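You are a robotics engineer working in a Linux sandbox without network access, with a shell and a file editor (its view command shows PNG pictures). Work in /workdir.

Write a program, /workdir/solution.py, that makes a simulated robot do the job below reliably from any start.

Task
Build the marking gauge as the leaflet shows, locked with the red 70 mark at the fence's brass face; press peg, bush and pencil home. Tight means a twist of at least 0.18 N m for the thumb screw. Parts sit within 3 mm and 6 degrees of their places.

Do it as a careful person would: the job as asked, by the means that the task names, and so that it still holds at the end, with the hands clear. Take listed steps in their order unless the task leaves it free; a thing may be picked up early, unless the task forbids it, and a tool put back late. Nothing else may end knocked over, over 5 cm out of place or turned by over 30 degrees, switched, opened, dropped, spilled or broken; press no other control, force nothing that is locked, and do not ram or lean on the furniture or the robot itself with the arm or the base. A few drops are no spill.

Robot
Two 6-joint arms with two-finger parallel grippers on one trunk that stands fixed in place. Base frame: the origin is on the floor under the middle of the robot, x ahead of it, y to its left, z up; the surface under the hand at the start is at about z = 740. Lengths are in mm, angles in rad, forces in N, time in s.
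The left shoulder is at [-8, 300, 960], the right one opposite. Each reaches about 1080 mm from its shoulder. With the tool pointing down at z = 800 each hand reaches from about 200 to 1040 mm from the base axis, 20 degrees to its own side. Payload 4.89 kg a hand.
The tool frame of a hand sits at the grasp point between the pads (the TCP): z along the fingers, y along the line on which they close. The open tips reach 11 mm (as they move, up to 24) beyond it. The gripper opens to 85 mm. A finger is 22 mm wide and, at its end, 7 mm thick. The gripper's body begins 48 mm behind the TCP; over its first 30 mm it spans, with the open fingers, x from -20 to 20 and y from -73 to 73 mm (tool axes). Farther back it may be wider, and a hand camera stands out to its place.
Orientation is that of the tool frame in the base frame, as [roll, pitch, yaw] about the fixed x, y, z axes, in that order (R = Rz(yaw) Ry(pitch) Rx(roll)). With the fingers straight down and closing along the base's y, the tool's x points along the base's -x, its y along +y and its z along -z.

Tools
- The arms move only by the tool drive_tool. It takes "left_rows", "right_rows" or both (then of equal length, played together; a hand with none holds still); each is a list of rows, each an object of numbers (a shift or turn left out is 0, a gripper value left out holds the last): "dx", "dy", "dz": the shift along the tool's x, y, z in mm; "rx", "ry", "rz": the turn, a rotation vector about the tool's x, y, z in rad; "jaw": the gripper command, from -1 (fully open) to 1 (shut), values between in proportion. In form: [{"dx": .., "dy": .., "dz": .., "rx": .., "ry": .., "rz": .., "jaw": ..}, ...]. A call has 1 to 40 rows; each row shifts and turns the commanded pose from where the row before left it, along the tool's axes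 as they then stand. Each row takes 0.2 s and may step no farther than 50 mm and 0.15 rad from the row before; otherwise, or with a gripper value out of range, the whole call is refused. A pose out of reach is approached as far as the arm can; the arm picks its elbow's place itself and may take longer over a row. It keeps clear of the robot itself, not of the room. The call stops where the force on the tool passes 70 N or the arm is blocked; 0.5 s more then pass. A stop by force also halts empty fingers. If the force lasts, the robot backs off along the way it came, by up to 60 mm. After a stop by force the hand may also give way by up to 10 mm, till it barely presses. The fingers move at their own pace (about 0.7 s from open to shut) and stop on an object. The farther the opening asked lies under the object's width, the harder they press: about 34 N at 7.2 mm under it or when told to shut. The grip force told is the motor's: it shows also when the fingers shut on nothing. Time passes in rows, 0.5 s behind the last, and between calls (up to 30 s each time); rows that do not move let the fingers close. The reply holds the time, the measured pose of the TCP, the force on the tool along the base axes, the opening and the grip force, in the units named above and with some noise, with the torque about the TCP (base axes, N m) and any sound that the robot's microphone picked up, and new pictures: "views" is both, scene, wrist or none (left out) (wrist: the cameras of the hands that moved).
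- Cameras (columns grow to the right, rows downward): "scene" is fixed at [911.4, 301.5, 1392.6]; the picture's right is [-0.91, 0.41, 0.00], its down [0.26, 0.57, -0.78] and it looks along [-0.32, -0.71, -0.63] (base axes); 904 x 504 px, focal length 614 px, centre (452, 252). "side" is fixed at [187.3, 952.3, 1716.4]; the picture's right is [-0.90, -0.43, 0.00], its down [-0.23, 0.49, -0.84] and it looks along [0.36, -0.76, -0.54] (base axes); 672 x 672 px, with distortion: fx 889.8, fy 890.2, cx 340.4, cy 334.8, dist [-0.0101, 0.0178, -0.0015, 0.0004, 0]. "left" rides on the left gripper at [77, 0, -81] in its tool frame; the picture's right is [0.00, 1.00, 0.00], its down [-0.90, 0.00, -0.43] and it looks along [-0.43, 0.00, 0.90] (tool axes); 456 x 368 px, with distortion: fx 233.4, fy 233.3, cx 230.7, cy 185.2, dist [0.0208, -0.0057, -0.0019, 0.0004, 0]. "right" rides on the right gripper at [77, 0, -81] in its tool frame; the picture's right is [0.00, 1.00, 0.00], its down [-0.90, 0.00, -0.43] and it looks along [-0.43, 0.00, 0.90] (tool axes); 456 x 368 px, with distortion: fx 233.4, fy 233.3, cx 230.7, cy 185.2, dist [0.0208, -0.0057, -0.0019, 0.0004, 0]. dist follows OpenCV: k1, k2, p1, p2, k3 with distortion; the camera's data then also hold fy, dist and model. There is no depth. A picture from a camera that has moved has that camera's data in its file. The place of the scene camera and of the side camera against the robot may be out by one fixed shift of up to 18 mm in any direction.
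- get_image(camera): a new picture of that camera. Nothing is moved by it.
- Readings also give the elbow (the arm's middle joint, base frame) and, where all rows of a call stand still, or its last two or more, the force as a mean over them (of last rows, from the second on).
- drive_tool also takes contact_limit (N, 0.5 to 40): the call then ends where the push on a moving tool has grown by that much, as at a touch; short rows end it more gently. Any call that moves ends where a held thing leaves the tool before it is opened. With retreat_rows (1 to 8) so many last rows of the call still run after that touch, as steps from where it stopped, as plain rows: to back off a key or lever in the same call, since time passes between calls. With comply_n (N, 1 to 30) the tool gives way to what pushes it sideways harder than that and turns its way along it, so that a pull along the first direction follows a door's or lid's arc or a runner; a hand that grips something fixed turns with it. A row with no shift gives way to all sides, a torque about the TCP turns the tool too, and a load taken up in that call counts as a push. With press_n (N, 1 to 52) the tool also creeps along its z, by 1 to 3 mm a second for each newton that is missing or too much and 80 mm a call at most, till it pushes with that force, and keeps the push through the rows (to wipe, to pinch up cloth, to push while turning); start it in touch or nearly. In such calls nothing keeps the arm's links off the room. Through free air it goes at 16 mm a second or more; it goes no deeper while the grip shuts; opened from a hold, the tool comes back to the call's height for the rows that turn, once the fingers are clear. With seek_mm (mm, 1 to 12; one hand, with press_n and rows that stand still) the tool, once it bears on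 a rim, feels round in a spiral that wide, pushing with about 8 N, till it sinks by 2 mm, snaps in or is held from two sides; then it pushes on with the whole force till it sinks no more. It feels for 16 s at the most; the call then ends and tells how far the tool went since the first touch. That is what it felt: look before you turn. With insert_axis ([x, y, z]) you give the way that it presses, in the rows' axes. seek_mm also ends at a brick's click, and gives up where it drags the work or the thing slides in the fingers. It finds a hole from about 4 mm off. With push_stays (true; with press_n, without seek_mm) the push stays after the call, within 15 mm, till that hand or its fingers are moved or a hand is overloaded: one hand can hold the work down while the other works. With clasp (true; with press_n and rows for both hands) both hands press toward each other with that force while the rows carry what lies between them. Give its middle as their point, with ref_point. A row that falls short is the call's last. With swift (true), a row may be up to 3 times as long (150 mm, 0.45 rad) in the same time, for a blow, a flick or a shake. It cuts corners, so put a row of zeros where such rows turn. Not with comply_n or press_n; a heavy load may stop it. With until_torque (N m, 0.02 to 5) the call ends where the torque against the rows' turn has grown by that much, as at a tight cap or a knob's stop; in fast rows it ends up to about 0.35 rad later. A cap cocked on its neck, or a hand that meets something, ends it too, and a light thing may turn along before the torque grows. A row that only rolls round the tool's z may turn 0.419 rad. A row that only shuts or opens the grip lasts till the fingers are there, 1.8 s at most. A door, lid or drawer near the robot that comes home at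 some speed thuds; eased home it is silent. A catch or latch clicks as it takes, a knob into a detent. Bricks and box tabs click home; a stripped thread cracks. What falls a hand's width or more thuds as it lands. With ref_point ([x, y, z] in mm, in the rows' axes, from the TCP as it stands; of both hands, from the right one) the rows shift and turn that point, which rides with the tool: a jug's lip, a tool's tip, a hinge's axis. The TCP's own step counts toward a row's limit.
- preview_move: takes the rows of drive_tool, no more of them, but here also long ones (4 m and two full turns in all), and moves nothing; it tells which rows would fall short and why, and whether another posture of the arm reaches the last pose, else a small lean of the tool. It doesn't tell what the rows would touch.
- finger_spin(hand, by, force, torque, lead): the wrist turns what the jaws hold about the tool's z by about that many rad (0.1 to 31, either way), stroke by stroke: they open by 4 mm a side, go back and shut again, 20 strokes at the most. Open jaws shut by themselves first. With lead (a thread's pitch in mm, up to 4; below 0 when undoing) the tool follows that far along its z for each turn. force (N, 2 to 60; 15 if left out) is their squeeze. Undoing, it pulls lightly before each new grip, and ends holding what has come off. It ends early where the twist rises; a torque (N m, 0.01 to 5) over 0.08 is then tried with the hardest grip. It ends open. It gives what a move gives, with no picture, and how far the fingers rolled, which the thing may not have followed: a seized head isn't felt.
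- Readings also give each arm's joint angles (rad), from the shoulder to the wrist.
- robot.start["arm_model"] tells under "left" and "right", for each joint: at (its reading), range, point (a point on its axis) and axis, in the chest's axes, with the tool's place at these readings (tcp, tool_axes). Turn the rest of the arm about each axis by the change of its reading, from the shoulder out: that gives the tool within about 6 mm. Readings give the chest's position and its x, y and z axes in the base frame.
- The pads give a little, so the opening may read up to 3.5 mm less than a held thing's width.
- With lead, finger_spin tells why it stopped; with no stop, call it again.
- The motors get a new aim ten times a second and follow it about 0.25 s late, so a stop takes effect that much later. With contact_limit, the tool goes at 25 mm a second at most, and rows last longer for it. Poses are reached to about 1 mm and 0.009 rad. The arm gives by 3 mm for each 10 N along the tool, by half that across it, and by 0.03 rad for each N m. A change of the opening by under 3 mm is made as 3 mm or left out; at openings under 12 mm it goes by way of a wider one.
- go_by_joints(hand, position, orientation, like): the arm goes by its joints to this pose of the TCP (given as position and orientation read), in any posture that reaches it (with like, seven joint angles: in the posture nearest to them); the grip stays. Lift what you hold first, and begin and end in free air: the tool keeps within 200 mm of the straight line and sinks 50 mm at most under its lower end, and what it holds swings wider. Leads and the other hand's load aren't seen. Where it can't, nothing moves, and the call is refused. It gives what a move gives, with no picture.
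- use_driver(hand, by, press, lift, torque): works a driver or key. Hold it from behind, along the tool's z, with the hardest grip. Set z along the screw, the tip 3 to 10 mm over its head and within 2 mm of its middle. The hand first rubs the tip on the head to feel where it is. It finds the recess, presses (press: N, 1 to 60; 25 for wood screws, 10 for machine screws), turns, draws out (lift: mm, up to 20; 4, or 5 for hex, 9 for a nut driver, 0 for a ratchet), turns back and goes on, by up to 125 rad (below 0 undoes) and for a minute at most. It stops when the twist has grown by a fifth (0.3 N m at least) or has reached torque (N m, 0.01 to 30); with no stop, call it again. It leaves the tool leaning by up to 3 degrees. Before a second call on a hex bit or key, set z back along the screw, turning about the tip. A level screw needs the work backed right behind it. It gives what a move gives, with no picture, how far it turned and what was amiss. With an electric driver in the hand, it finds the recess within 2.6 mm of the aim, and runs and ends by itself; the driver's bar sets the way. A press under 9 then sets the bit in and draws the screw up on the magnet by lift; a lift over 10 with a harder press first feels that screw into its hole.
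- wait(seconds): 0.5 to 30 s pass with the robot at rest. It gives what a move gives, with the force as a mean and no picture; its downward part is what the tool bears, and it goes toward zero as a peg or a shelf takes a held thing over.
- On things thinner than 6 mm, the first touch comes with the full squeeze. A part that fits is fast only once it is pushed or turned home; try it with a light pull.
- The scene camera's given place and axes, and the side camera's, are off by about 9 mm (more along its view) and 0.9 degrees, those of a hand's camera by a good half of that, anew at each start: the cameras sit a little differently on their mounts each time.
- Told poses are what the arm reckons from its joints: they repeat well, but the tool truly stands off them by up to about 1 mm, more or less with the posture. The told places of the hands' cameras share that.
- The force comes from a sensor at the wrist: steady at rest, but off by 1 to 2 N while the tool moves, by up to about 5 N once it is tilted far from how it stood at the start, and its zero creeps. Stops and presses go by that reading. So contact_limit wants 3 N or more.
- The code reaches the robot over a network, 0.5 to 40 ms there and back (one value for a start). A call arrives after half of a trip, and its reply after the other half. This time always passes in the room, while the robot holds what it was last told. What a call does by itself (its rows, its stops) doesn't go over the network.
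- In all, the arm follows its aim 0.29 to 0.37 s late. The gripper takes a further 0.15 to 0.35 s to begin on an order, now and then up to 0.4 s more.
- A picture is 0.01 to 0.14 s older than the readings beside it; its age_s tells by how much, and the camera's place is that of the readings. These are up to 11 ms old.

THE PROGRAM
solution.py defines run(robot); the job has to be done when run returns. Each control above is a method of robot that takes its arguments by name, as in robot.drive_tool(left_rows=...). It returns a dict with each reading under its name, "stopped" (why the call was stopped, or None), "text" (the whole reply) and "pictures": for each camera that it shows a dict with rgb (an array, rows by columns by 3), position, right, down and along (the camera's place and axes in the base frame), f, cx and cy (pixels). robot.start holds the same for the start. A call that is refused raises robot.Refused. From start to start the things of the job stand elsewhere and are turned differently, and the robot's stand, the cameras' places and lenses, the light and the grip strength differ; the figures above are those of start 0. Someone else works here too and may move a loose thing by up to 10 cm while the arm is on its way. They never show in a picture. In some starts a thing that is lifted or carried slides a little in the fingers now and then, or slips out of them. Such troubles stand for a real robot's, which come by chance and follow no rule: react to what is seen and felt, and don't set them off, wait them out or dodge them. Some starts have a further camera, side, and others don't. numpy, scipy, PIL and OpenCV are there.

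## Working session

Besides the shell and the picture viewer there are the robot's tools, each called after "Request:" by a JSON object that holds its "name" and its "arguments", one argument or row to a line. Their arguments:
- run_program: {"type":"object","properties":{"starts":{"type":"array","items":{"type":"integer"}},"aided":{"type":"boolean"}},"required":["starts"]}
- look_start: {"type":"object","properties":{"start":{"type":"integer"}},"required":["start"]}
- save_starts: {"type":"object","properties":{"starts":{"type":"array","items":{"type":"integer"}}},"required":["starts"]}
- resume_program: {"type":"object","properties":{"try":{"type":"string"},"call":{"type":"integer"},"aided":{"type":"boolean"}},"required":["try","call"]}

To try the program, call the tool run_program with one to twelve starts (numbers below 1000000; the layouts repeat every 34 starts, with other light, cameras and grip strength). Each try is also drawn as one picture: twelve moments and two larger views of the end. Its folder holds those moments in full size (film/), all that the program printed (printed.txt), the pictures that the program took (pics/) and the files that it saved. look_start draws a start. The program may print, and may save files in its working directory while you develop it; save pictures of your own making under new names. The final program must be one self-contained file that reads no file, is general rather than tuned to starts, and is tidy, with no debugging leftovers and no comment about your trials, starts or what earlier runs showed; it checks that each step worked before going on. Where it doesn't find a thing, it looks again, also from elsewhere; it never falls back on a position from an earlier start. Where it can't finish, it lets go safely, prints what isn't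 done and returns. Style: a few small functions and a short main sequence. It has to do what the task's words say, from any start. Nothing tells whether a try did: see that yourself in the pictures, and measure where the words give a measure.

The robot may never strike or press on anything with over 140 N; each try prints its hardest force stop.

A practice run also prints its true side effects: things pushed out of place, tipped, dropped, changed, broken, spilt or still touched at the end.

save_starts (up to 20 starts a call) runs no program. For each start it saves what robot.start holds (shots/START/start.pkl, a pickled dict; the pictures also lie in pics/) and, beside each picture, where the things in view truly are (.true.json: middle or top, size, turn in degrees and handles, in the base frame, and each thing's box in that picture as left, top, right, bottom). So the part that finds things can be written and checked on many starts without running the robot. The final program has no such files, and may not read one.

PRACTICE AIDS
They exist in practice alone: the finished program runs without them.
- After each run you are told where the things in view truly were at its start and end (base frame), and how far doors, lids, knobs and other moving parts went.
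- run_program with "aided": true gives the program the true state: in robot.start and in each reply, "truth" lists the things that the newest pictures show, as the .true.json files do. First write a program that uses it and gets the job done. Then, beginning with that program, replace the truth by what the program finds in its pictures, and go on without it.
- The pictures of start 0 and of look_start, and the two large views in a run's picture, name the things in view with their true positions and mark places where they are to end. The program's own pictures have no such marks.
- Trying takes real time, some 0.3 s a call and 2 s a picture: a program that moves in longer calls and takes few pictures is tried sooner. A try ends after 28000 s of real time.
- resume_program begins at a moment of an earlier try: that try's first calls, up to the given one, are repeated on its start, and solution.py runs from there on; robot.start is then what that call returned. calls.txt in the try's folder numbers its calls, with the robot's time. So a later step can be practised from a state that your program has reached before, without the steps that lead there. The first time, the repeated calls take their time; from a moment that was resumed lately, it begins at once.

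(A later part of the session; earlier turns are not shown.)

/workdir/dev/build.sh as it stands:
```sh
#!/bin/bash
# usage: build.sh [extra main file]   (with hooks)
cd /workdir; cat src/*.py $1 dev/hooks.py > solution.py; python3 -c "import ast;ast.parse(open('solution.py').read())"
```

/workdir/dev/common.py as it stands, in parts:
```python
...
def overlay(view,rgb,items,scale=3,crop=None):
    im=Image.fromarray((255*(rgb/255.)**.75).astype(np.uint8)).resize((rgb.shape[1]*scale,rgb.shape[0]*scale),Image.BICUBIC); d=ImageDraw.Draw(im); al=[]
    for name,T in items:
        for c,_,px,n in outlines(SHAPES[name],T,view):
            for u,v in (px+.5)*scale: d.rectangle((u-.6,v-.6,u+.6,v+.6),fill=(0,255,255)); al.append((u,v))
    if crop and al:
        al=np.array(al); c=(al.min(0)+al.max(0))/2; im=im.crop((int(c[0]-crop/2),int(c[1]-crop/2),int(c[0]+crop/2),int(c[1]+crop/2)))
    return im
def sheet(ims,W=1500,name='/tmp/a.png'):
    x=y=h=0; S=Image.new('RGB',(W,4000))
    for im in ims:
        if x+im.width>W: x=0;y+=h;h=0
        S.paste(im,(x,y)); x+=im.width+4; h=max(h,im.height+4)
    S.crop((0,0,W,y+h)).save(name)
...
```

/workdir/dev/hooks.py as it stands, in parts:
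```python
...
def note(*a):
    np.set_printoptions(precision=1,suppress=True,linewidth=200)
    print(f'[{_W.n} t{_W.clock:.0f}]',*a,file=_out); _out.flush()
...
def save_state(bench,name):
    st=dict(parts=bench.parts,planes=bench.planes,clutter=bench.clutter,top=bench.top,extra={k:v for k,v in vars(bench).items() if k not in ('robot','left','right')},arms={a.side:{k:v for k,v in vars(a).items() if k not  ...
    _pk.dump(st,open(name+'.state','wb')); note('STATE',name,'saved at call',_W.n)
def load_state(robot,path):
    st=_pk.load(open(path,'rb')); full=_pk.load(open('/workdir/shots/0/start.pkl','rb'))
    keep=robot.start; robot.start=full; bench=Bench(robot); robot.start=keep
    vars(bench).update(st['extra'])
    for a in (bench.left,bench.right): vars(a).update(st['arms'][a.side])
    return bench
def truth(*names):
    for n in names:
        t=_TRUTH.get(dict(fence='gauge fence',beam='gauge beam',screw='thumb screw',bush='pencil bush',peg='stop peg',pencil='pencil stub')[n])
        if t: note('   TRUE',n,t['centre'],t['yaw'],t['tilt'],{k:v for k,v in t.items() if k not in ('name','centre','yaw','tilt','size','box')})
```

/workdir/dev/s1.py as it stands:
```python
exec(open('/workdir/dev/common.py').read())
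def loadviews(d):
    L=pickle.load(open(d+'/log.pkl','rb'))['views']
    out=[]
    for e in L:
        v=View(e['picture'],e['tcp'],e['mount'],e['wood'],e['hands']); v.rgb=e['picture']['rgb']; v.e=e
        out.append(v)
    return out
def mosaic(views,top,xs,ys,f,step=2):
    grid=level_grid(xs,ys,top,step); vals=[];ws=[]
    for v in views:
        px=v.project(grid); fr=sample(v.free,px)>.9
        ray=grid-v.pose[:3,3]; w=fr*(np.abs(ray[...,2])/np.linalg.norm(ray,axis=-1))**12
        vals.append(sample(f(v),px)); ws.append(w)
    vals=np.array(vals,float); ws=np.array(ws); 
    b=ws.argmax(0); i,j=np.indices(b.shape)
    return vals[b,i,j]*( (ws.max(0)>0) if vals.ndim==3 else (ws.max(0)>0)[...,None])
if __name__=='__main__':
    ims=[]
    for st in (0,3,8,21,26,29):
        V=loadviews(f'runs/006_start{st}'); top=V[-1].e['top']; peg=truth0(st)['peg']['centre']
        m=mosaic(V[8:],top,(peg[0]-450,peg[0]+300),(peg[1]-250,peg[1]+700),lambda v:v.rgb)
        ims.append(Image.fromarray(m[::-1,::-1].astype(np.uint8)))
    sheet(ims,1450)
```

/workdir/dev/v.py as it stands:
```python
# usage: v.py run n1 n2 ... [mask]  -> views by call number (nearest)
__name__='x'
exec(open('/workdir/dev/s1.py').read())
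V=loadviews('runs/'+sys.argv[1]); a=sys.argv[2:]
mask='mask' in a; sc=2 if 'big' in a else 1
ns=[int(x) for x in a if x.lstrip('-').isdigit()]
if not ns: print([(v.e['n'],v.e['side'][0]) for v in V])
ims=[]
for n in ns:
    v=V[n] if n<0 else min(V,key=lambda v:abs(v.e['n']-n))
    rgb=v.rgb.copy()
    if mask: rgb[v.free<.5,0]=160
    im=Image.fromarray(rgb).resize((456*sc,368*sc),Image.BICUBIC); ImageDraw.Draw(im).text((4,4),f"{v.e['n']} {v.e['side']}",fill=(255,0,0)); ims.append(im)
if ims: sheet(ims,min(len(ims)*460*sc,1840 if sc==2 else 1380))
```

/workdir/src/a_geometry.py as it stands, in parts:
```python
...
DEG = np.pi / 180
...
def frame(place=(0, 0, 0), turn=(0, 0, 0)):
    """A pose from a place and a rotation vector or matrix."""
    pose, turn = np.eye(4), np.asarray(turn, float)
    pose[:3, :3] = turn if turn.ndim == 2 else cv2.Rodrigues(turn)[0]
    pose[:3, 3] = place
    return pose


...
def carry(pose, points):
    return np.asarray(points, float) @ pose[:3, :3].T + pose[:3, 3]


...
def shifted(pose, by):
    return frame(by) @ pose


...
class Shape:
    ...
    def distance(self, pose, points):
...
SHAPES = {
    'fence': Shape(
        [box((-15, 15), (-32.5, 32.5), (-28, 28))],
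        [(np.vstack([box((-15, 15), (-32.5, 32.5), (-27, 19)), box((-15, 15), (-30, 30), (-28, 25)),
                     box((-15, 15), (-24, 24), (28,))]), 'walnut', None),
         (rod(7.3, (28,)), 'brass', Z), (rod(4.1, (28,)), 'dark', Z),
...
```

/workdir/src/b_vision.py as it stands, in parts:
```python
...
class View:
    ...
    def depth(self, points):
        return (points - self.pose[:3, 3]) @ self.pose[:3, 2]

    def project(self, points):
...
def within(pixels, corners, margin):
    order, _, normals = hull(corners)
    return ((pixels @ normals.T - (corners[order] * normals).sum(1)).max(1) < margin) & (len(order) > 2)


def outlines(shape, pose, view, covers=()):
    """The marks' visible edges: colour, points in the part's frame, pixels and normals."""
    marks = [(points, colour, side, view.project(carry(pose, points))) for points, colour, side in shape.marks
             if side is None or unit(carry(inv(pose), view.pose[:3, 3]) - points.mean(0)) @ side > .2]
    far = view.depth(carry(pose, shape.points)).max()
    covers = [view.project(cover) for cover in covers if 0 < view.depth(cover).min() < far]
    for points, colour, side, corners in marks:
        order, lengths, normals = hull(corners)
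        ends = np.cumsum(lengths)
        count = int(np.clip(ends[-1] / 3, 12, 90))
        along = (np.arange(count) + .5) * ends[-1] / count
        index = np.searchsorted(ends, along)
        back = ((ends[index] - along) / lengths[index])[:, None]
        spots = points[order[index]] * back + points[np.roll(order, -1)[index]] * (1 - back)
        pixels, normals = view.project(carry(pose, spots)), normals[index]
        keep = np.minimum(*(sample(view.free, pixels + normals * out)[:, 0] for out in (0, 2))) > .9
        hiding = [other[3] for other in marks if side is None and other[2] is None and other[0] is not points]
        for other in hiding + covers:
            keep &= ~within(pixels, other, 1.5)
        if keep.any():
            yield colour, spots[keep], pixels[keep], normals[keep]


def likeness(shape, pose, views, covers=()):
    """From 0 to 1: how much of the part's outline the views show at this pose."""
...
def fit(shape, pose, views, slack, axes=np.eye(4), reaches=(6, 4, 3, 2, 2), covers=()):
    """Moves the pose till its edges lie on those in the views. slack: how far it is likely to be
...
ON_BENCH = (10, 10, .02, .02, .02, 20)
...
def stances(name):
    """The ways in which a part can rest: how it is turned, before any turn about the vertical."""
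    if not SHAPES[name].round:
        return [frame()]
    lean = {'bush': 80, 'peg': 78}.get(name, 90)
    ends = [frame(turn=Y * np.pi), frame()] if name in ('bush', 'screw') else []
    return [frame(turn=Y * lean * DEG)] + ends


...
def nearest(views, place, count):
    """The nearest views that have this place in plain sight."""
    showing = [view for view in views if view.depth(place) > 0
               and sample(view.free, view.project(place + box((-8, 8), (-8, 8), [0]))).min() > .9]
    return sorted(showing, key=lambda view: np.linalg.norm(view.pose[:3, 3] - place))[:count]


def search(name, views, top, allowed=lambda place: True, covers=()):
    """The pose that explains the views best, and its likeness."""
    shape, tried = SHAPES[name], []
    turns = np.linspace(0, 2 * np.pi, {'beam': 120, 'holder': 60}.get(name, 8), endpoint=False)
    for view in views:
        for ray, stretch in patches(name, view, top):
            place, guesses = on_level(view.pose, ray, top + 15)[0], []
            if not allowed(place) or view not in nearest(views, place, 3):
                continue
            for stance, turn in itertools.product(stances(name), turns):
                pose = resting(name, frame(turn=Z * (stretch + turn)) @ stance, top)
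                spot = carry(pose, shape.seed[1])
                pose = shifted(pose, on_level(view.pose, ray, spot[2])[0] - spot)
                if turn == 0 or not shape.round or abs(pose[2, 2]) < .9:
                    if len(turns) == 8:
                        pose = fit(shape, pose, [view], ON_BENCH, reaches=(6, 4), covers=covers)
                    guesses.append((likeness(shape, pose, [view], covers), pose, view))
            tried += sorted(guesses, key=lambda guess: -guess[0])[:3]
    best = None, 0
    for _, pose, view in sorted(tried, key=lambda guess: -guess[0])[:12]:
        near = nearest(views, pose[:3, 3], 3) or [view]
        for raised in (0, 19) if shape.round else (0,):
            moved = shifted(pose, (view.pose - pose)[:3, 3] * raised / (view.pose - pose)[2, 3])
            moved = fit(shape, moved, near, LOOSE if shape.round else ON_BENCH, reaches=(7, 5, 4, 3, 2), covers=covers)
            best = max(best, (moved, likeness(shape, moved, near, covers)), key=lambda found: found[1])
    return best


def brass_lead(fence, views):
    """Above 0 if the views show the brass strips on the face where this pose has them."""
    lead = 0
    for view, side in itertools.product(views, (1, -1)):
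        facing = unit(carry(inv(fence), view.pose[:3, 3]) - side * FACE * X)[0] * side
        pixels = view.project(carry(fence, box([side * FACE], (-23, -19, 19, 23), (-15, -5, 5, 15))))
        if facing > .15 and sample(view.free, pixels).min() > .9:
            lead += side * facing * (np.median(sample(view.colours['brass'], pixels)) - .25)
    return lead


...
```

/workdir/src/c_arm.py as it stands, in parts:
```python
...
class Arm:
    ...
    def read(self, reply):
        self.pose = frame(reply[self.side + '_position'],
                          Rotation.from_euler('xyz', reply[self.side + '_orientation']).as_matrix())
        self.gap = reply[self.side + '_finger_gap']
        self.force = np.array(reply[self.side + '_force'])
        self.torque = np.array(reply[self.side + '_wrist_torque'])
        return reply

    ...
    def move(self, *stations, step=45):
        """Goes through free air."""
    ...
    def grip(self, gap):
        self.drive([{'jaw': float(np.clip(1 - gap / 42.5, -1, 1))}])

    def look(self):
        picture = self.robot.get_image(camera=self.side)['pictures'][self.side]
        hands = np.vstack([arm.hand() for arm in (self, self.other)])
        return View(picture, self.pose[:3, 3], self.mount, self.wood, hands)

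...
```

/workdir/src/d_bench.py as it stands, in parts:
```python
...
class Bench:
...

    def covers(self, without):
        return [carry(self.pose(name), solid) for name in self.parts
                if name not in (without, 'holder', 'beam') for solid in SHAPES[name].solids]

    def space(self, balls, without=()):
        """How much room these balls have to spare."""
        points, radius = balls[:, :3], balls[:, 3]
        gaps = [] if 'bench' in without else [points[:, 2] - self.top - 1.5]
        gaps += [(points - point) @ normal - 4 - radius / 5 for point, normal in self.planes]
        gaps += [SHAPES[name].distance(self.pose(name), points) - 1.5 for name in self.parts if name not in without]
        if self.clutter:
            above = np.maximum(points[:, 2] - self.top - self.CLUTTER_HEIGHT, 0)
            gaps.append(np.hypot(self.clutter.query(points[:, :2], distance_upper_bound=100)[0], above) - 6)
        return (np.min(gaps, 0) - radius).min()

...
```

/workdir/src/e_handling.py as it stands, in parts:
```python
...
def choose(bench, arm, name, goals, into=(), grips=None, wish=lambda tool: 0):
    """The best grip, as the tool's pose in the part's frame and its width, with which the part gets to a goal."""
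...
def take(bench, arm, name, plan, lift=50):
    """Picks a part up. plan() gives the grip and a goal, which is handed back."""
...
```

View /tmp/a.png

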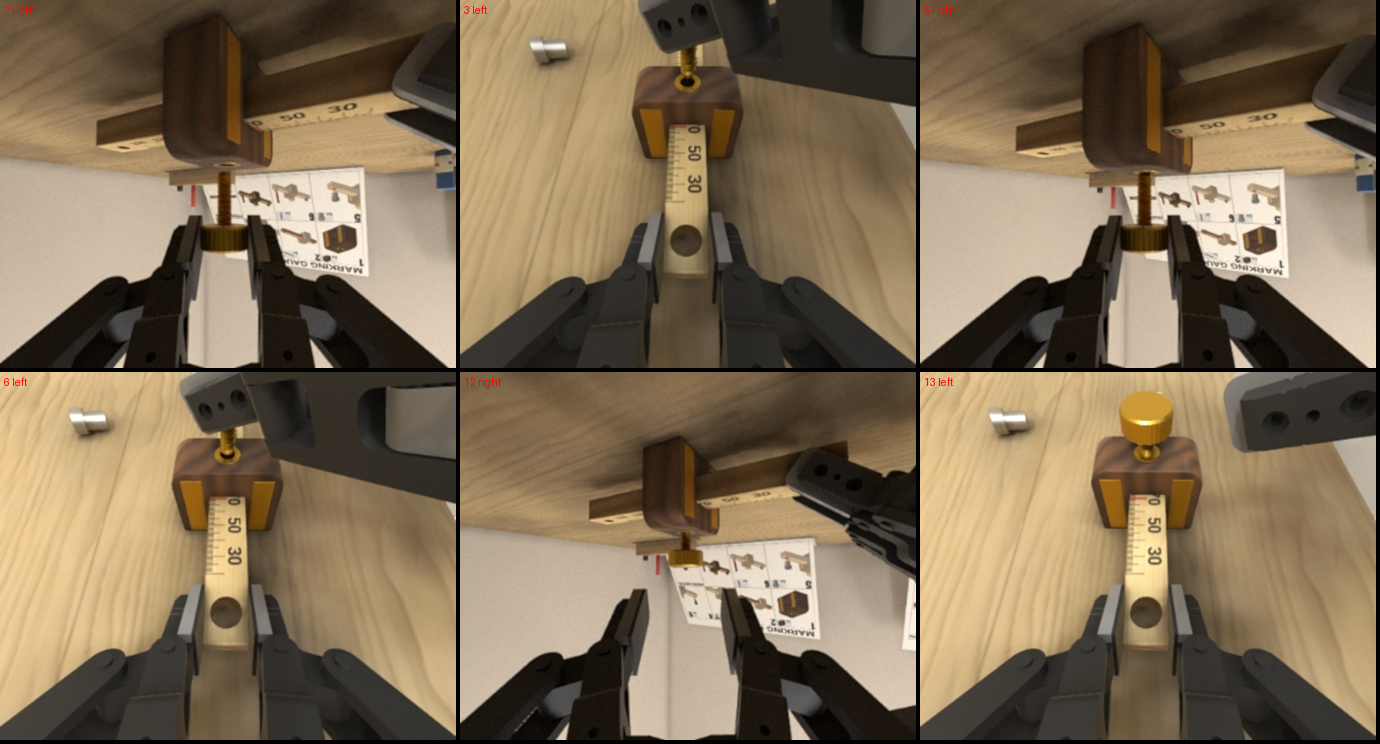

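```bash
cd /workdir && sed -i 's/\[:420\])/[:900])/' dev/hooks.py && grep "first touch" runs/017*/notes.txt | cut -c150-; cat > dev/x4.py <<'EOF'


def run(robot):
    bench = load_state(robot, '/workdir/runs/017_start31/stands.state')
    left, right = bench.left, bench.right
    arm = right; name = 'screw'
    bench.parts['fence'] = frame((453.6, -230.5, 768.2), Z * 89 * DEG)
    bench.parts['screw'] = bench.parts['fence'] @ frame(Z * 41.7)
    take(bench, arm, name, lambda: choose(bench, arm, name, [bench.parts['screw']], ('fence', 'beam'), [((0, 0, 6), None, 26)], wish=lambda tool: 30 * tool[1, 0]), lift=0)
    arm.look(); left.look(); truth('screw', 'fence', 'beam')
    left.move(shifted(left.aim, Y * -3))
    arm.look(); left.look(); truth('screw', 'fence', 'beam')
    save_state(bench, 'gripped')
    for k in range(3):
        r = robot.finger_spin(hand='right', by=9.0, force=15, torque=.25, lead=1.25)
        left.read(right.read(r)); note(r['right_joint angles'], r['right_orientation'], r['left_force'], r['left_wrist_torque'])
        arm.look(); left.look(); truth('screw', 'fence', 'beam')
EOF
dev/build.sh dev/x4.py
```

```text
, 0.31] gap 25.7 the right tool went since the first touch: [1.0, -0.1, -13.9] | stopped in row 3 (right hand): it sank and bears again, or is held from two sides; the commanded pose is now the measured one
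```

Request:
{"name": "resume_program", "arguments": {
  "try": "runs/017_start31",
  "call": 170,
  "aided": true
}}

```text
start 31: the program ran to its end; ended at 250 s after 7 calls; force stops 0; side effects: pg beam is still touched; picture: runs/018_start31/film.png
truly, at the start (base frame, mm): gauge fence middle [539.0, -399.0, 768.0], turned 81.0 degrees; gauge beam middle [755.0, -257.0, 749.0], turned 95.0 degrees; thumb screw middle [756.0, -392.0, 753.0], turned -15.0 degrees; stop peg middle [785.0, -553.0, 775.0], turned -90.0 degrees; pencil bush middle [581.0, -332.0, 750.0], turned -160.0 degrees; pencil stub middle [784.0, -510.0, 786.0], turned -90.0 degrees; handle knob middle [580.0, -10.0, 751.0], turned -90.0 degrees; orange nail tin middle [650.0, -48.0, 769.0], turned -113.0 degrees; yellow nail tin middle [650.0, 30.0, 769.0], turned -130.0 degrees; black nail tin middle [728.0, -48.0, 769.0], turned -79.0 degrees; white nail tin middle [728.0, 30.0, 769.0], turned -96.0 degrees
truly, at the end (base frame, mm): gauge fence middle [453.0, -230.0, 768.0], turned 89.0 degrees; gauge beam middle [453.0, -227.0, 768.0], turned 89.0 degrees; thumb screw middle [453.0, -230.0, 802.0], turned -152.0 degrees; stop peg middle [785.0, -553.0, 775.0], turned -90.0 degrees; pencil bush middle [581.0, -332.0, 750.0], turned -160.0 degrees; pencil stub middle [784.0, -510.0, 786.0], turned -90.0 degrees; handle knob middle [580.0, -10.0, 751.0], turned -90.0 degrees; orange nail tin middle [650.0, -48.0, 769.0], turned -113.0 degrees; yellow nail tin middle [650.0, 30.0, 769.0], turned -130.0 degrees; black nail tin middle [728.0, -48.0, 769.0], turned -79.0 degrees; white nail tin middle [728.0, 30.0, 769.0], turned -96.0 degrees; blue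 nail tin middle [806.0, -48.0, 769.0], turned -45.0 degrees; red nail tin middle [806.0, 30.0, 769.0], turned -62.0 degrees; tote floor middle [660.0, 220.0, 747.0], turned -90.0 degrees
CRASH ^^^^^^^^^^^^^^^^^^^^^^^^^^^^^^^^^^^^^^^^^^^^^^^^^^^^^^^^^^^^^^^^^^^^^^^^^^^^^^^^^^^^^^^^^^^^^^^^^^^^^^^^^^^^^^^^^^^^^^^^^^^^^^^^^^^^^^^^^^^^^^^^^^^^^^^^^^^^^^
  File "solution.py", line 840, in take
    raise Trouble(f'no grip on the {name} is free')
<run_path>.Trouble: no grip on the screw is free
```

```bash
cd /workdir && cat runs/018*/notes.txt | cut -c1-600; python3 dev/v.py 018_start31 -10 -9 -7 -5 -2 -1
```

```text
[0 t0] take screw hold [ 0.  -0.  16.7] width 26 along [  0.   0. -10.]
[3 t245] spot screw [ 452.6 -229.7  802. ] yaw -42.1 tilt 0.4 0.111537494 moved [-1.   0.8  0.1]
[7 t250] found screw [ 458.8 -237.4  779.1] yaw -119.3 tilt 0.3 0.7257081
[7 t250]    TRUE screw [453.0, -230.0, 802.0] -152.0 0 {'foot_top_z': [782.0, 822.0]}
[7 t250] Traceback (most recent call last):
  File "solution.py", line 964, in run
    try: _run(_W(robot))
         ~~~~^^^^^^^^^^^
  File "solution.py", line 912, in run
    take(bench, arm, name, lambda: choose(bench, arm, name, [bench.parts['screw']], ('fence', 'beam'), [((0, 0, 6), None, 26)], wish=lambda tool: 30 * tool[1, 0]), lift=0)
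    ~~~~^^^^^^^^^^^^^^^^^^^^^^^^^^^^^^^^^^^^^^^^^^^^^^^^^^^^^^^^^^^^^^^^^^^^^^^^^^^^^^^^^^^^^^^^^^^^^^^^^^^^^^^^^^^^^^^^^^^^^^^^^^^^^^^^^^^^^^^^^^^^^^^^^^^^^^^^^^^^^^^^^^^
  File "solution.py", line 840, in take
    raise Trouble(f'no grip on the {name} is free')
<run_path>.Trouble: no grip on the screw is free

[7 t250] real 17.859773635864258Traceback (most recent call last):
  File "/workdir/dev/v.py", line 10, in <module>
    v=V[n] if n<0 else min(V,key=lambda v:abs(v.e['n']-n))
      ~^^^
IndexError: list index out of range
```

View /tmp/a.png

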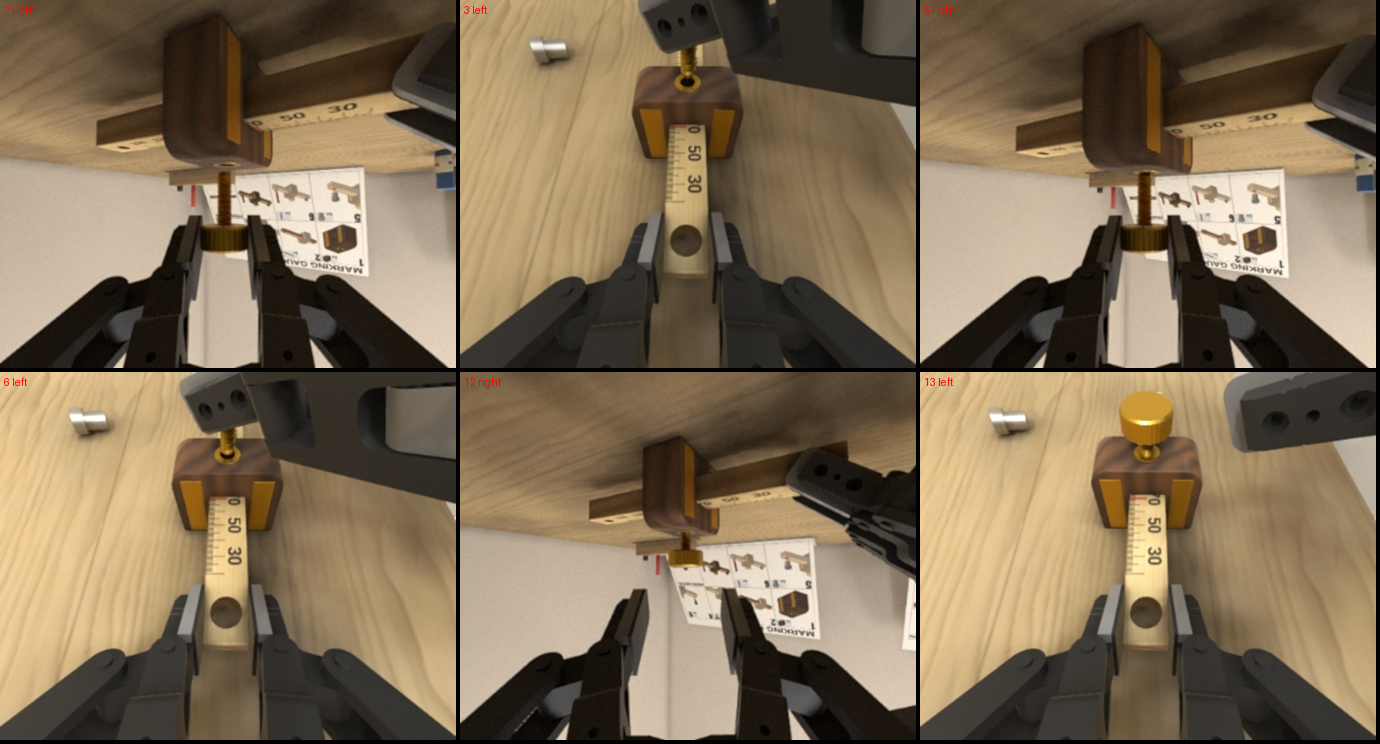

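```bash
cd /workdir && python3 - <<'EOF'
s=open('src/b_vision.py').read()
s=s.replace("""    far = view.depth(carry(pose, shape.points)).max()
    covers = [view.project(cover) for cover in covers if 0 < view.depth(cover).min() < far]
""","")
s=s.replace("""        hiding = [other[3] for other in marks if side is None and other[2] is None and other[0] is not points]
        for other in hiding + covers:
            keep &= ~within(pixels, other, 1.5)
""","""        for other in marks:
            if side is None and other[2] is None and other[0] is not points:
                keep &= ~within(pixels, other[3], 1.5)
        for other, place in covers:
            sight = np.linspace(carry(pose, spots), view.pose[:3, 3], 40)[1:24]
            keep &= other.distance(place, sight.reshape(-1, 3)).reshape(23, -1).min(0) > 1
""")
s=s.replace("pose = fit(shape, pose, [view], ON_BENCH, reaches=(6, 4), covers=covers)","pose = fit(shape, pose, [view], ON_BENCH, reaches=(6, 4))")
s=s.replace("guesses.append((likeness(shape, pose, [view], covers), pose, view))","guesses.append((likeness(shape, pose, [view]), pose, view))")
s=s.replace("""    lean = {'bush': 80, 'peg': 78}.get(name, 90)
    ends = [frame(turn=Y * np.pi), frame()] if name in ('bush', 'screw') else []
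    return [frame(turn=Y * lean * DEG)] + ends""","""    leans = {'screw': (90, 71.6, 180), 'bush': (81, 180, 0), 'peg': (79, 180), 'pencil': (90,)}[name]
    return [frame(turn=Y * lean * DEG) for lean in leans]""")
i=s.index("    best = None, 0\n"); j=s.index("def brass_lead")
s=s[:i]+'''    best = None, 0
    for _, pose, view in sorted(tried, key=lambda guess: -guess[0])[:12]:
        near = nearest(views, pose[:3, 3], 3) or [view]
        pose = fit(shape, pose, near, ON_BENCH, reaches=(7, 5, 4, 3, 2), covers=covers)
        best = max(best, (pose, likeness(shape, pose, near, covers)), key=lambda found: found[1])
    return best


'''+s[j:]
open('src/b_vision.py','w').write(s)
s=open('src/d_bench.py').read()
i=s.index("    def covers("); j=s.index("    def space(")
s=s[:i]+'''    def covers(self, name):
        """The parts that may hide this one."""
        place = self.pose(name)[:3, 3] if name in self.parts else None
        return [(SHAPES[other], self.pose(other)) for other in self.parts if other != name
                and (place is None or SHAPES[other].distance(self.pose(other), place[None]) < 110)]

'''+s[j:]
open('src/d_bench.py','w').write(s)
EOF
dev/build.sh dev/x4.py
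```

```text
(no output)
```

Request:
{"name": "resume_program", "arguments": {
  "try": "runs/017_start31",
  "call": 170,
  "aided": true
}}

```text
start 31: the program ran to its end; ended at 262 s after 19 calls; force stops 0; side effects: pg beam is still touched; picture: runs/019_start31/film.png
truly, at the start (base frame, mm): gauge fence middle [539.0, -399.0, 768.0], turned 81.0 degrees; gauge beam middle [755.0, -257.0, 749.0], turned 95.0 degrees; thumb screw middle [756.0, -392.0, 753.0], turned -15.0 degrees; stop peg middle [785.0, -553.0, 775.0], turned -90.0 degrees; pencil bush middle [581.0, -332.0, 750.0], turned -160.0 degrees; pencil stub middle [784.0, -510.0, 786.0], turned -90.0 degrees; handle knob middle [580.0, -10.0, 751.0], turned -90.0 degrees; orange nail tin middle [650.0, -48.0, 769.0], turned -113.0 degrees; yellow nail tin middle [650.0, 30.0, 769.0], turned -130.0 degrees; black nail tin middle [728.0, -48.0, 769.0], turned -79.0 degrees; white nail tin middle [728.0, 30.0, 769.0], turned -96.0 degrees
truly, at the end (base frame, mm): gauge fence middle [453.0, -230.0, 768.0], turned 89.0 degrees; gauge beam middle [453.0, -228.0, 768.0], turned 89.0 degrees; thumb screw middle [453.0, -230.0, 802.0], turned -152.0 degrees; stop peg middle [785.0, -553.0, 775.0], turned -90.0 degrees; pencil bush middle [581.0, -332.0, 750.0], turned -160.0 degrees; pencil stub middle [784.0, -510.0, 786.0], turned -90.0 degrees; handle knob middle [580.0, -10.0, 751.0], turned -90.0 degrees; orange nail tin middle [650.0, -48.0, 769.0], turned -113.0 degrees; yellow nail tin middle [650.0, 30.0, 769.0], turned -130.0 degrees; black nail tin middle [728.0, -48.0, 769.0], turned -79.0 degrees; white nail tin middle [728.0, 30.0, 769.0],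 turned -96.0 degrees; blue nail tin middle [806.0, -48.0, 769.0], turned -45.0 degrees; red nail tin middle [806.0, 30.0, 769.0], turned -62.0 degrees; tote floor middle [660.0, 220.0, 747.0], turned -90.0 degrees; marking gauge leaflet middle [997.0, -368.0, 873.0], turned -89.0 degrees
CRASH  line 845, in take
    if spot(bench, arm, name):
       ~~~~^^^^^^^^^^^^^^^^^^
  File "solution.py", line 833, in spot
    bench.recover(name)
    ~~~~~~~~~~~~~^^^^^^
  File "solution.py", line 719, in recover
    raise Trouble(f'the {name} is not found')
<run_path>.Trouble: the screw is not found
```

```bash
cd /workdir && cat runs/019*/notes.txt | cut -c1-600; python3 dev/v.py 019_start31 -10 -9 -7 -5 -2 -1
```

```text
[0 t0] take screw hold [ 0.  -0.  16.7] width 26 along [  0.   0. -10.]
[3 t245] spot screw [ 453.3 -229.2  802. ] yaw 3.6 tilt 2.1 0.4219332 moved [-0.6  1.3  0.1]
[19 t262] Traceback (most recent call last):
  File "solution.py", line 964, in run
    try: _run(_W(robot))
         ~~~~^^^^^^^^^^^
  File "solution.py", line 912, in run
    take(bench, arm, name, lambda: choose(bench, arm, name, [bench.parts['screw']], ('fence', 'beam'), [((0, 0, 6), None, 26)], wish=lambda tool: 30 * tool[1, 0]), lift=0)
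    ~~~~^^^^^^^^^^^^^^^^^^^^^^^^^^^^^^^^^^^^^^^^^^^^^^^^^^^^^^^^^^^^^^^^^^^^^^^^^^^^^^^^^^^^^^^^^^^^^^^^^^^^^^^^^^^^^^^^^^^^^^^^^^^^^^^^^^^^^^^^^^^^^^^^^^^^^^^^^^^^^^^^^^^
  File "solution.py", line 845, in take
    if spot(bench, arm, name):
       ~~~~^^^^^^^^^^^^^^^^^^
  File "solution.py", line 833, in spot
    bench.recover(name)
    ~~~~~~~~~~~~~^^^^^^
  File "solution.py", line 719, in recover
    raise Trouble(f'the {name} is not found')
<run_path>.Trouble: the screw is not found

[19 t262] real 28.85226845741272Traceback (most recent call last):
  File "/workdir/dev/v.py", line 10, in <module>
    v=V[n] if n<0 else min(V,key=lambda v:abs(v.e['n']-n))
      ~^^^
IndexError: list index out of range
```

```bash
cd /workdir && cat > dev/d2.py <<'EOF'
__name__='x'
exec(open('/workdir/dev/s1.py').read())
V=loadviews('runs/019_start31'); v=V[0]
p=frame((453.3,-229.2,810))
ims=[overlay(v,v.rgb,[('screw',p)],5,crop=450)]
u,w=v.project(p[:3,3]).astype(int); s=np.s_[w-45:w+45,u-45:u+45]
for c in ('brass','walnut'):
    ims.append(Image.fromarray((np.clip(v.colours[c][s],0,1)*255).astype(np.uint8)).resize((450,450)).convert('RGB'))
sheet(ims,1380)
lg=v.log-v.wood
print((lg[w-45:w+45:4,u,1]-lg[w-45:w+45:4,u,2])*10, (lg[w,u-45:u+45:4,1]-lg[w,u-45:u+45:4,2])*10)
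EOF
python3 dev/d2.py
```

```text
[ 0.4  0.4  0.5  0.9  0.7  0.5 -0.3  5.2  9.8  2.1  0.8  0.6  0.3 -0.2 -0.5 -0.4 -0.3  0.  -0.  -0.1 -0.2 -0.2 -0.1] [ 0.2  0.1 -0.2  0.1 -0.6 -1.5 -1.9  0.7 -0.9 -0.7 -0.3  0.4  0.9  1.6  2.4  2.7 -0.6 -1.5 -1.4 -1.  -0.  -0.6 -0.4]
```

View /tmp/a.png

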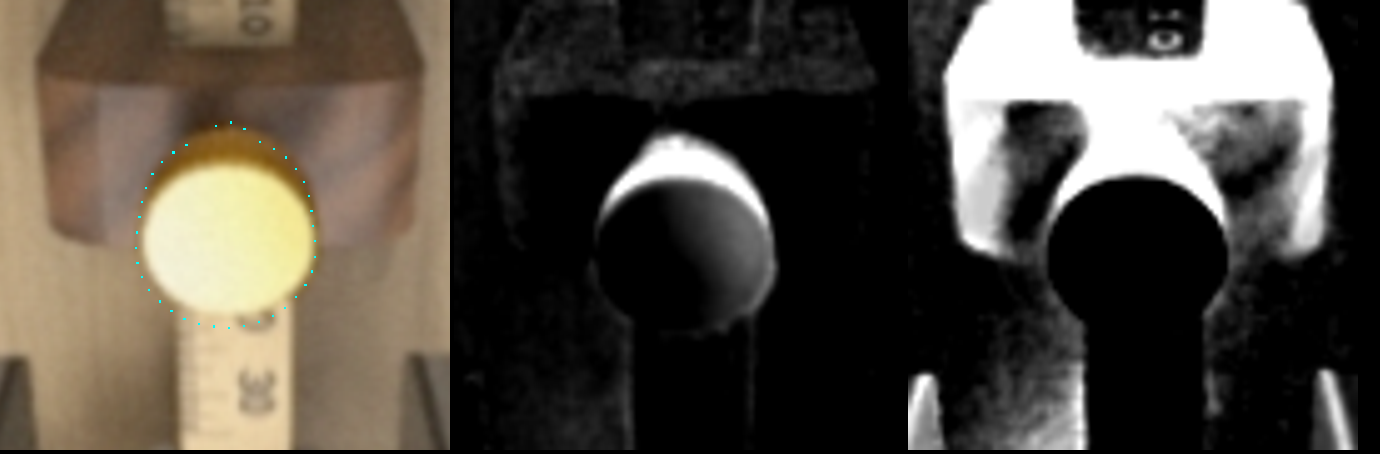

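```bash
cd /workdir && python3 - <<'EOF'
s=open('dev/x4.py').read()
s=s.replace("    arm = right; name = 'screw'\n","    arm = right; name = 'screw'\n    globals()['spot'] = lambda *a: True\n").replace("453.6, -230.5","453.6, -230")
open('dev/x4.py','w').write(s)
EOF
dev/build.sh dev/x4.py
```

```text
(no output)
```

Request:
{"name": "resume_program", "arguments": {
  "try": "runs/017_start31",
  "call": 170,
  "aided": true
}}

```text
start 31: the program ran to its end; ended at 368 s after 22 calls; force stops 0; side effects: pg beam is still touched; picture: runs/020_start31/film.png
truly, at the start (base frame, mm): gauge fence middle [539.0, -399.0, 768.0], turned 81.0 degrees; gauge beam middle [755.0, -257.0, 749.0], turned 95.0 degrees; thumb screw middle [756.0, -392.0, 753.0], turned -15.0 degrees; stop peg middle [785.0, -553.0, 775.0], turned -90.0 degrees; pencil bush middle [581.0, -332.0, 750.0], turned -160.0 degrees; pencil stub middle [784.0, -510.0, 786.0], turned -90.0 degrees; handle knob middle [580.0, -10.0, 751.0], turned -90.0 degrees; orange nail tin middle [650.0, -48.0, 769.0], turned -113.0 degrees; yellow nail tin middle [650.0, 30.0, 769.0], turned -130.0 degrees; black nail tin middle [728.0, -48.0, 769.0], turned -79.0 degrees; white nail tin middle [728.0, 30.0, 769.0], turned -96.0 degrees
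truly, at the end (base frame, mm): gauge fence middle [453.0, -229.0, 768.0], turned 88.0 degrees; gauge beam middle [453.0, -231.0, 768.0], turned 89.0 degrees; thumb screw middle [453.0, -229.0, 797.0], turned 108.0 degrees; stop peg middle [785.0, -553.0, 775.0], turned -90.0 degrees; pencil bush middle [581.0, -332.0, 750.0], turned -160.0 degrees; pencil stub middle [784.0, -510.0, 786.0], turned -90.0 degrees; handle knob middle [580.0, -10.0, 751.0], turned -90.0 degrees; orange nail tin middle [650.0, -48.0, 769.0], turned -113.0 degrees; yellow nail tin middle [650.0, 30.0, 769.0], turned -130.0 degrees; black nail tin middle [728.0, -48.0, 769.0], turned -79.0 degrees; white nail tin middle [728.0, 30.0, 769.0], turned -96.0 degrees; blue nail tin middle [806.0, -48.0, 769.0], turned -45.0 degrees; red nail tin middle [806.0, 30.0, 769.0], turned -62.0 degrees; tote floor middle [660.0, 220.0, 747.0], turned -90.0 degrees
```

```bash
cd /workdir && cat runs/020*/notes.txt | cut -c1-600; python3 dev/v.py 020_start31 -10 -9 -7 -5 -2 -1
```

```text
[0 t0] take screw hold [ 0.   0.  16.7] width 26 along [  0.   0. -10.]
[5 t249]     drive_tool right {'contact_limit': 8} [454.2, -229.8, 826.8] F [-0.5, 0.2, 0.7] M [-0.05, -0.06, 0.01] gap 40.2 
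[8 t253] gripped screw 25.7 [-1.1  0.3  0.8]
[10 t253]    TRUE screw [453.0, -230.0, 802.0] -151.0 0 {'foot_top_z': [782.0, 822.0]}
[10 t253]    TRUE fence [453.0, -230.0, 768.0] 89.0 0 {'foot_top_z': [740.0, 796.0]}
[10 t253]    TRUE beam [453.0, -227.0, 768.0] 89.0 0 {'foot_top_z': [759.0, 778.0]}
[13 t254]    TRUE screw [453.0, -230.0, 802.0] -151.0 0 {'foot_top_z': [782.0, 822.0]}
[13 t254]    TRUE fence [453.0, -230.0, 768.0] 89.0 0 {'foot_top_z': [740.0, 796.0]}
[13 t254]    TRUE beam [453.0, -230.0, 768.0] 89.0 0 {'foot_top_z': [758.0, 778.0]}
[13 t254] STATE gripped saved at call 13
[14 t286]     finger_spin right {'hand': 'right', 'by': 9.0, 'force': 15, 'torque': 0.25, 'lead': 1.25} [453.3, -229.2, 825.2] F [-0.3, 0.2, 0.5] M [-0.03, -0.01, 0.0] gap 37.8 fingers rolled: 9.006 | strokes: 4
[14 t286] [0.145, 0.185, 0.0, 2.299, 2.48, 1.58, 1.302] [-3.136, 0.007, 1.984] [0.6, -0.9, -1.7] [-0.02, 0.05, -0.05]
[16 t286]    TRUE screw [453.0, -230.0, 800.0] 56.0 0 {'foot_top_z': [780.0, 820.0]}
[16 t286]    TRUE fence [453.0, -230.0, 768.0] 89.0 0 {'foot_top_z': [740.0, 796.0]}
[16 t286]    TRUE beam [453.0, -230.0, 768.0] 89.0 0 {'foot_top_z': [758.0, 778.0]}
[17 t326]     finger_spin right {'hand': 'right', 'by': 9.0, 'force': 15, 'torque': 0.25, 'lead': 1.25} [453.2, -229.7, 824.4] F [-1.2, -0.2, 0.3] M [0.04, -0.15, -0.01] gap 37.8 fingers rolled: 9.006 | strokes: 4
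[17 t326] [0.147, 0.187, 0.0, 2.3, 2.482, 1.583, 0.873] [-3.131, 0.007, 2.415] [0.4, -0.8, -1.5] [-0.01, 0.04, -0.05]
[19 t326]    TRUE screw [453.0, -230.0, 798.0] -98.0 0 {'foot_top_z': [778.0, 818.0]}
[19 t326]    TRUE fence [453.0, -230.0, 768.0] 88.0 0 {'foot_top_z': [740.0, 796.0]}
[19 t326]    TRUE beam [453.0, -230.0, 768.0] 89.0 0 {'foot_top_z': [758.0, 778.0]}
[20 t368]     finger_spin right {'hand': 'right', 'by': 9.0, 'force': 15, 'torque': 0.25, 'lead': 1.25} [453.1, -229.3, 823.9] F [-0.8, 0.0, 0.8] M [0.0, -0.12, 0.01] gap 37.8 fingers rolled: 9.006 | strokes: 5
[20 t368] [0.15, 0.188, 0.0, 2.297, 2.477, 1.587, 0.443] [-3.123, -0.002, 2.848] [0.9, -1.2, -2.0] [0.05, 0.03, -0.07]
[22 t368]    TRUE screw [453.0, -229.0, 797.0] 108.0 1 {'foot_top_z': [777.0, 817.0]}
[22 t368]    TRUE fence [453.0, -229.0, 768.0] 88.0 1 {'foot_top_z': [740.0, 797.0]}
[22 t368]    TRUE beam [453.0, -231.0, 768.0] 89.0 0 {'foot_top_z': [758.0, 778.0]}
[22 t368] real 169.28383803367615
```

View /tmp/a.png

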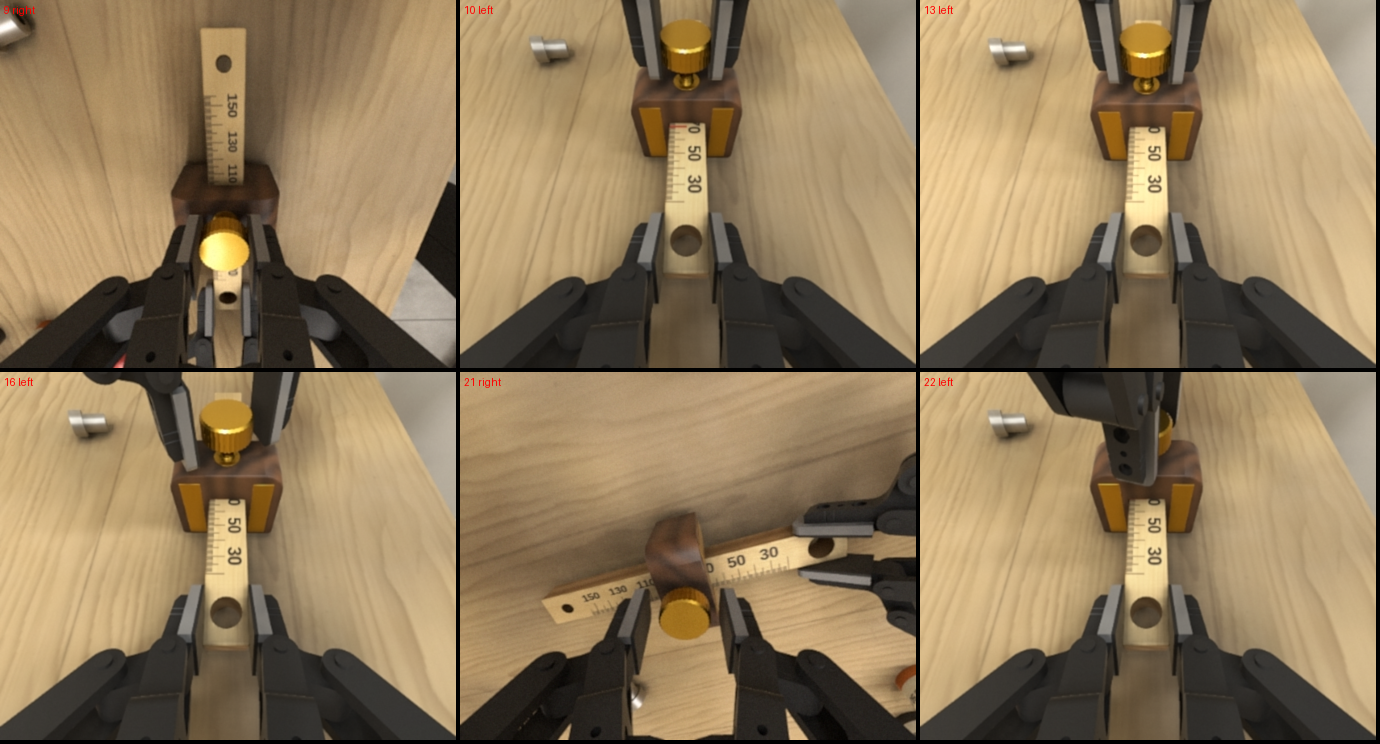

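```bash
cd /workdir && cat > dev/x5.py <<'EOF'


def run(robot):
    bench = load_state(robot, '/workdir/runs/020_start31/gripped.state')
    left, right = bench.left, bench.right
    arm = right
    left.read(right.read(robot.wait(seconds=.5))); right.aim = right.pose
    right.move(right.aim @ frame(turn=Z * 1.3))
    right.grip(0)
    note(right.torque, left.torque)
    def stand():
        r = robot.wait(seconds=1); left.read(right.read(r)); print('   Mz', right.torque[2], left.torque[2], 'F', right.force, left.force, 'q', r['right_joint angles'][6], file=_out)
    stand()
    for k in range(14):
        right.move(right.aim @ frame(Z * .03, Z * .15)); stand(); truth('screw', 'fence')
        if abs(right.torque[2]) > .3: break
    left.look(); truth('screw', 'fence', 'beam')
    save_state(bench, 'tight')
EOF
dev/build.sh dev/x5.py
```

```text
(no output)
```

Request:
{"name": "resume_program", "arguments": {
  "try": "runs/020_start31",
  "call": 192,
  "aided": true
}}

```text
start 31: the program ran to its end; ended at 412 s after 33 calls; force stops 0; side effects: pg beam is still touched; pg screw is still touched; picture: runs/021_start31/film.png
truly, at the start (base frame, mm): gauge fence middle [539.0, -399.0, 768.0], turned 81.0 degrees; gauge beam middle [755.0, -257.0, 749.0], turned 95.0 degrees; thumb screw middle [756.0, -392.0, 753.0], turned -15.0 degrees; stop peg middle [785.0, -553.0, 775.0], turned -90.0 degrees; pencil bush middle [581.0, -332.0, 750.0], turned -160.0 degrees; pencil stub middle [784.0, -510.0, 786.0], turned -90.0 degrees; handle knob middle [580.0, -10.0, 751.0], turned -90.0 degrees; orange nail tin middle [650.0, -48.0, 769.0], turned -113.0 degrees; yellow nail tin middle [650.0, 30.0, 769.0], turned -130.0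 degrees; black nail tin middle [728.0, -48.0, 769.0], turned -79.0 degrees; white nail tin middle [728.0, 30.0, 769.0], turned -96.0 degrees
truly, at the end (base frame, mm): gauge fence middle [452.0, -233.0, 768.0], turned 88.0 degrees; gauge beam middle [452.0, -232.0, 768.0], turned 89.0 degrees; thumb screw middle [453.0, -233.0, 797.0], turned 32.0 degrees; stop peg middle [785.0, -553.0, 775.0], turned -90.0 degrees; pencil bush middle [581.0, -332.0, 750.0], turned -160.0 degrees; pencil stub middle [784.0, -510.0, 786.0], turned -90.0 degrees; handle knob middle [580.0, -10.0, 751.0], turned -90.0 degrees; orange nail tin middle [650.0, -48.0, 769.0], turned -113.0 degrees; yellow nail tin middle [650.0, 30.0, 769.0], turned -130.0 degrees; black nail tin middle [728.0, -48.0, 769.0], turned -79.0 degrees; white nail tin middle [728.0, 30.0, 769.0], turned -96.0 degrees; blue nail tin middle [806.0, -48.0, 769.0], turned -45.0 degrees; red nail tin middle [806.0, 30.0, 769.0], turned -62.0 degrees; tote floor middle [660.0, 220.0, 747.0], turned -90.0 degrees
```

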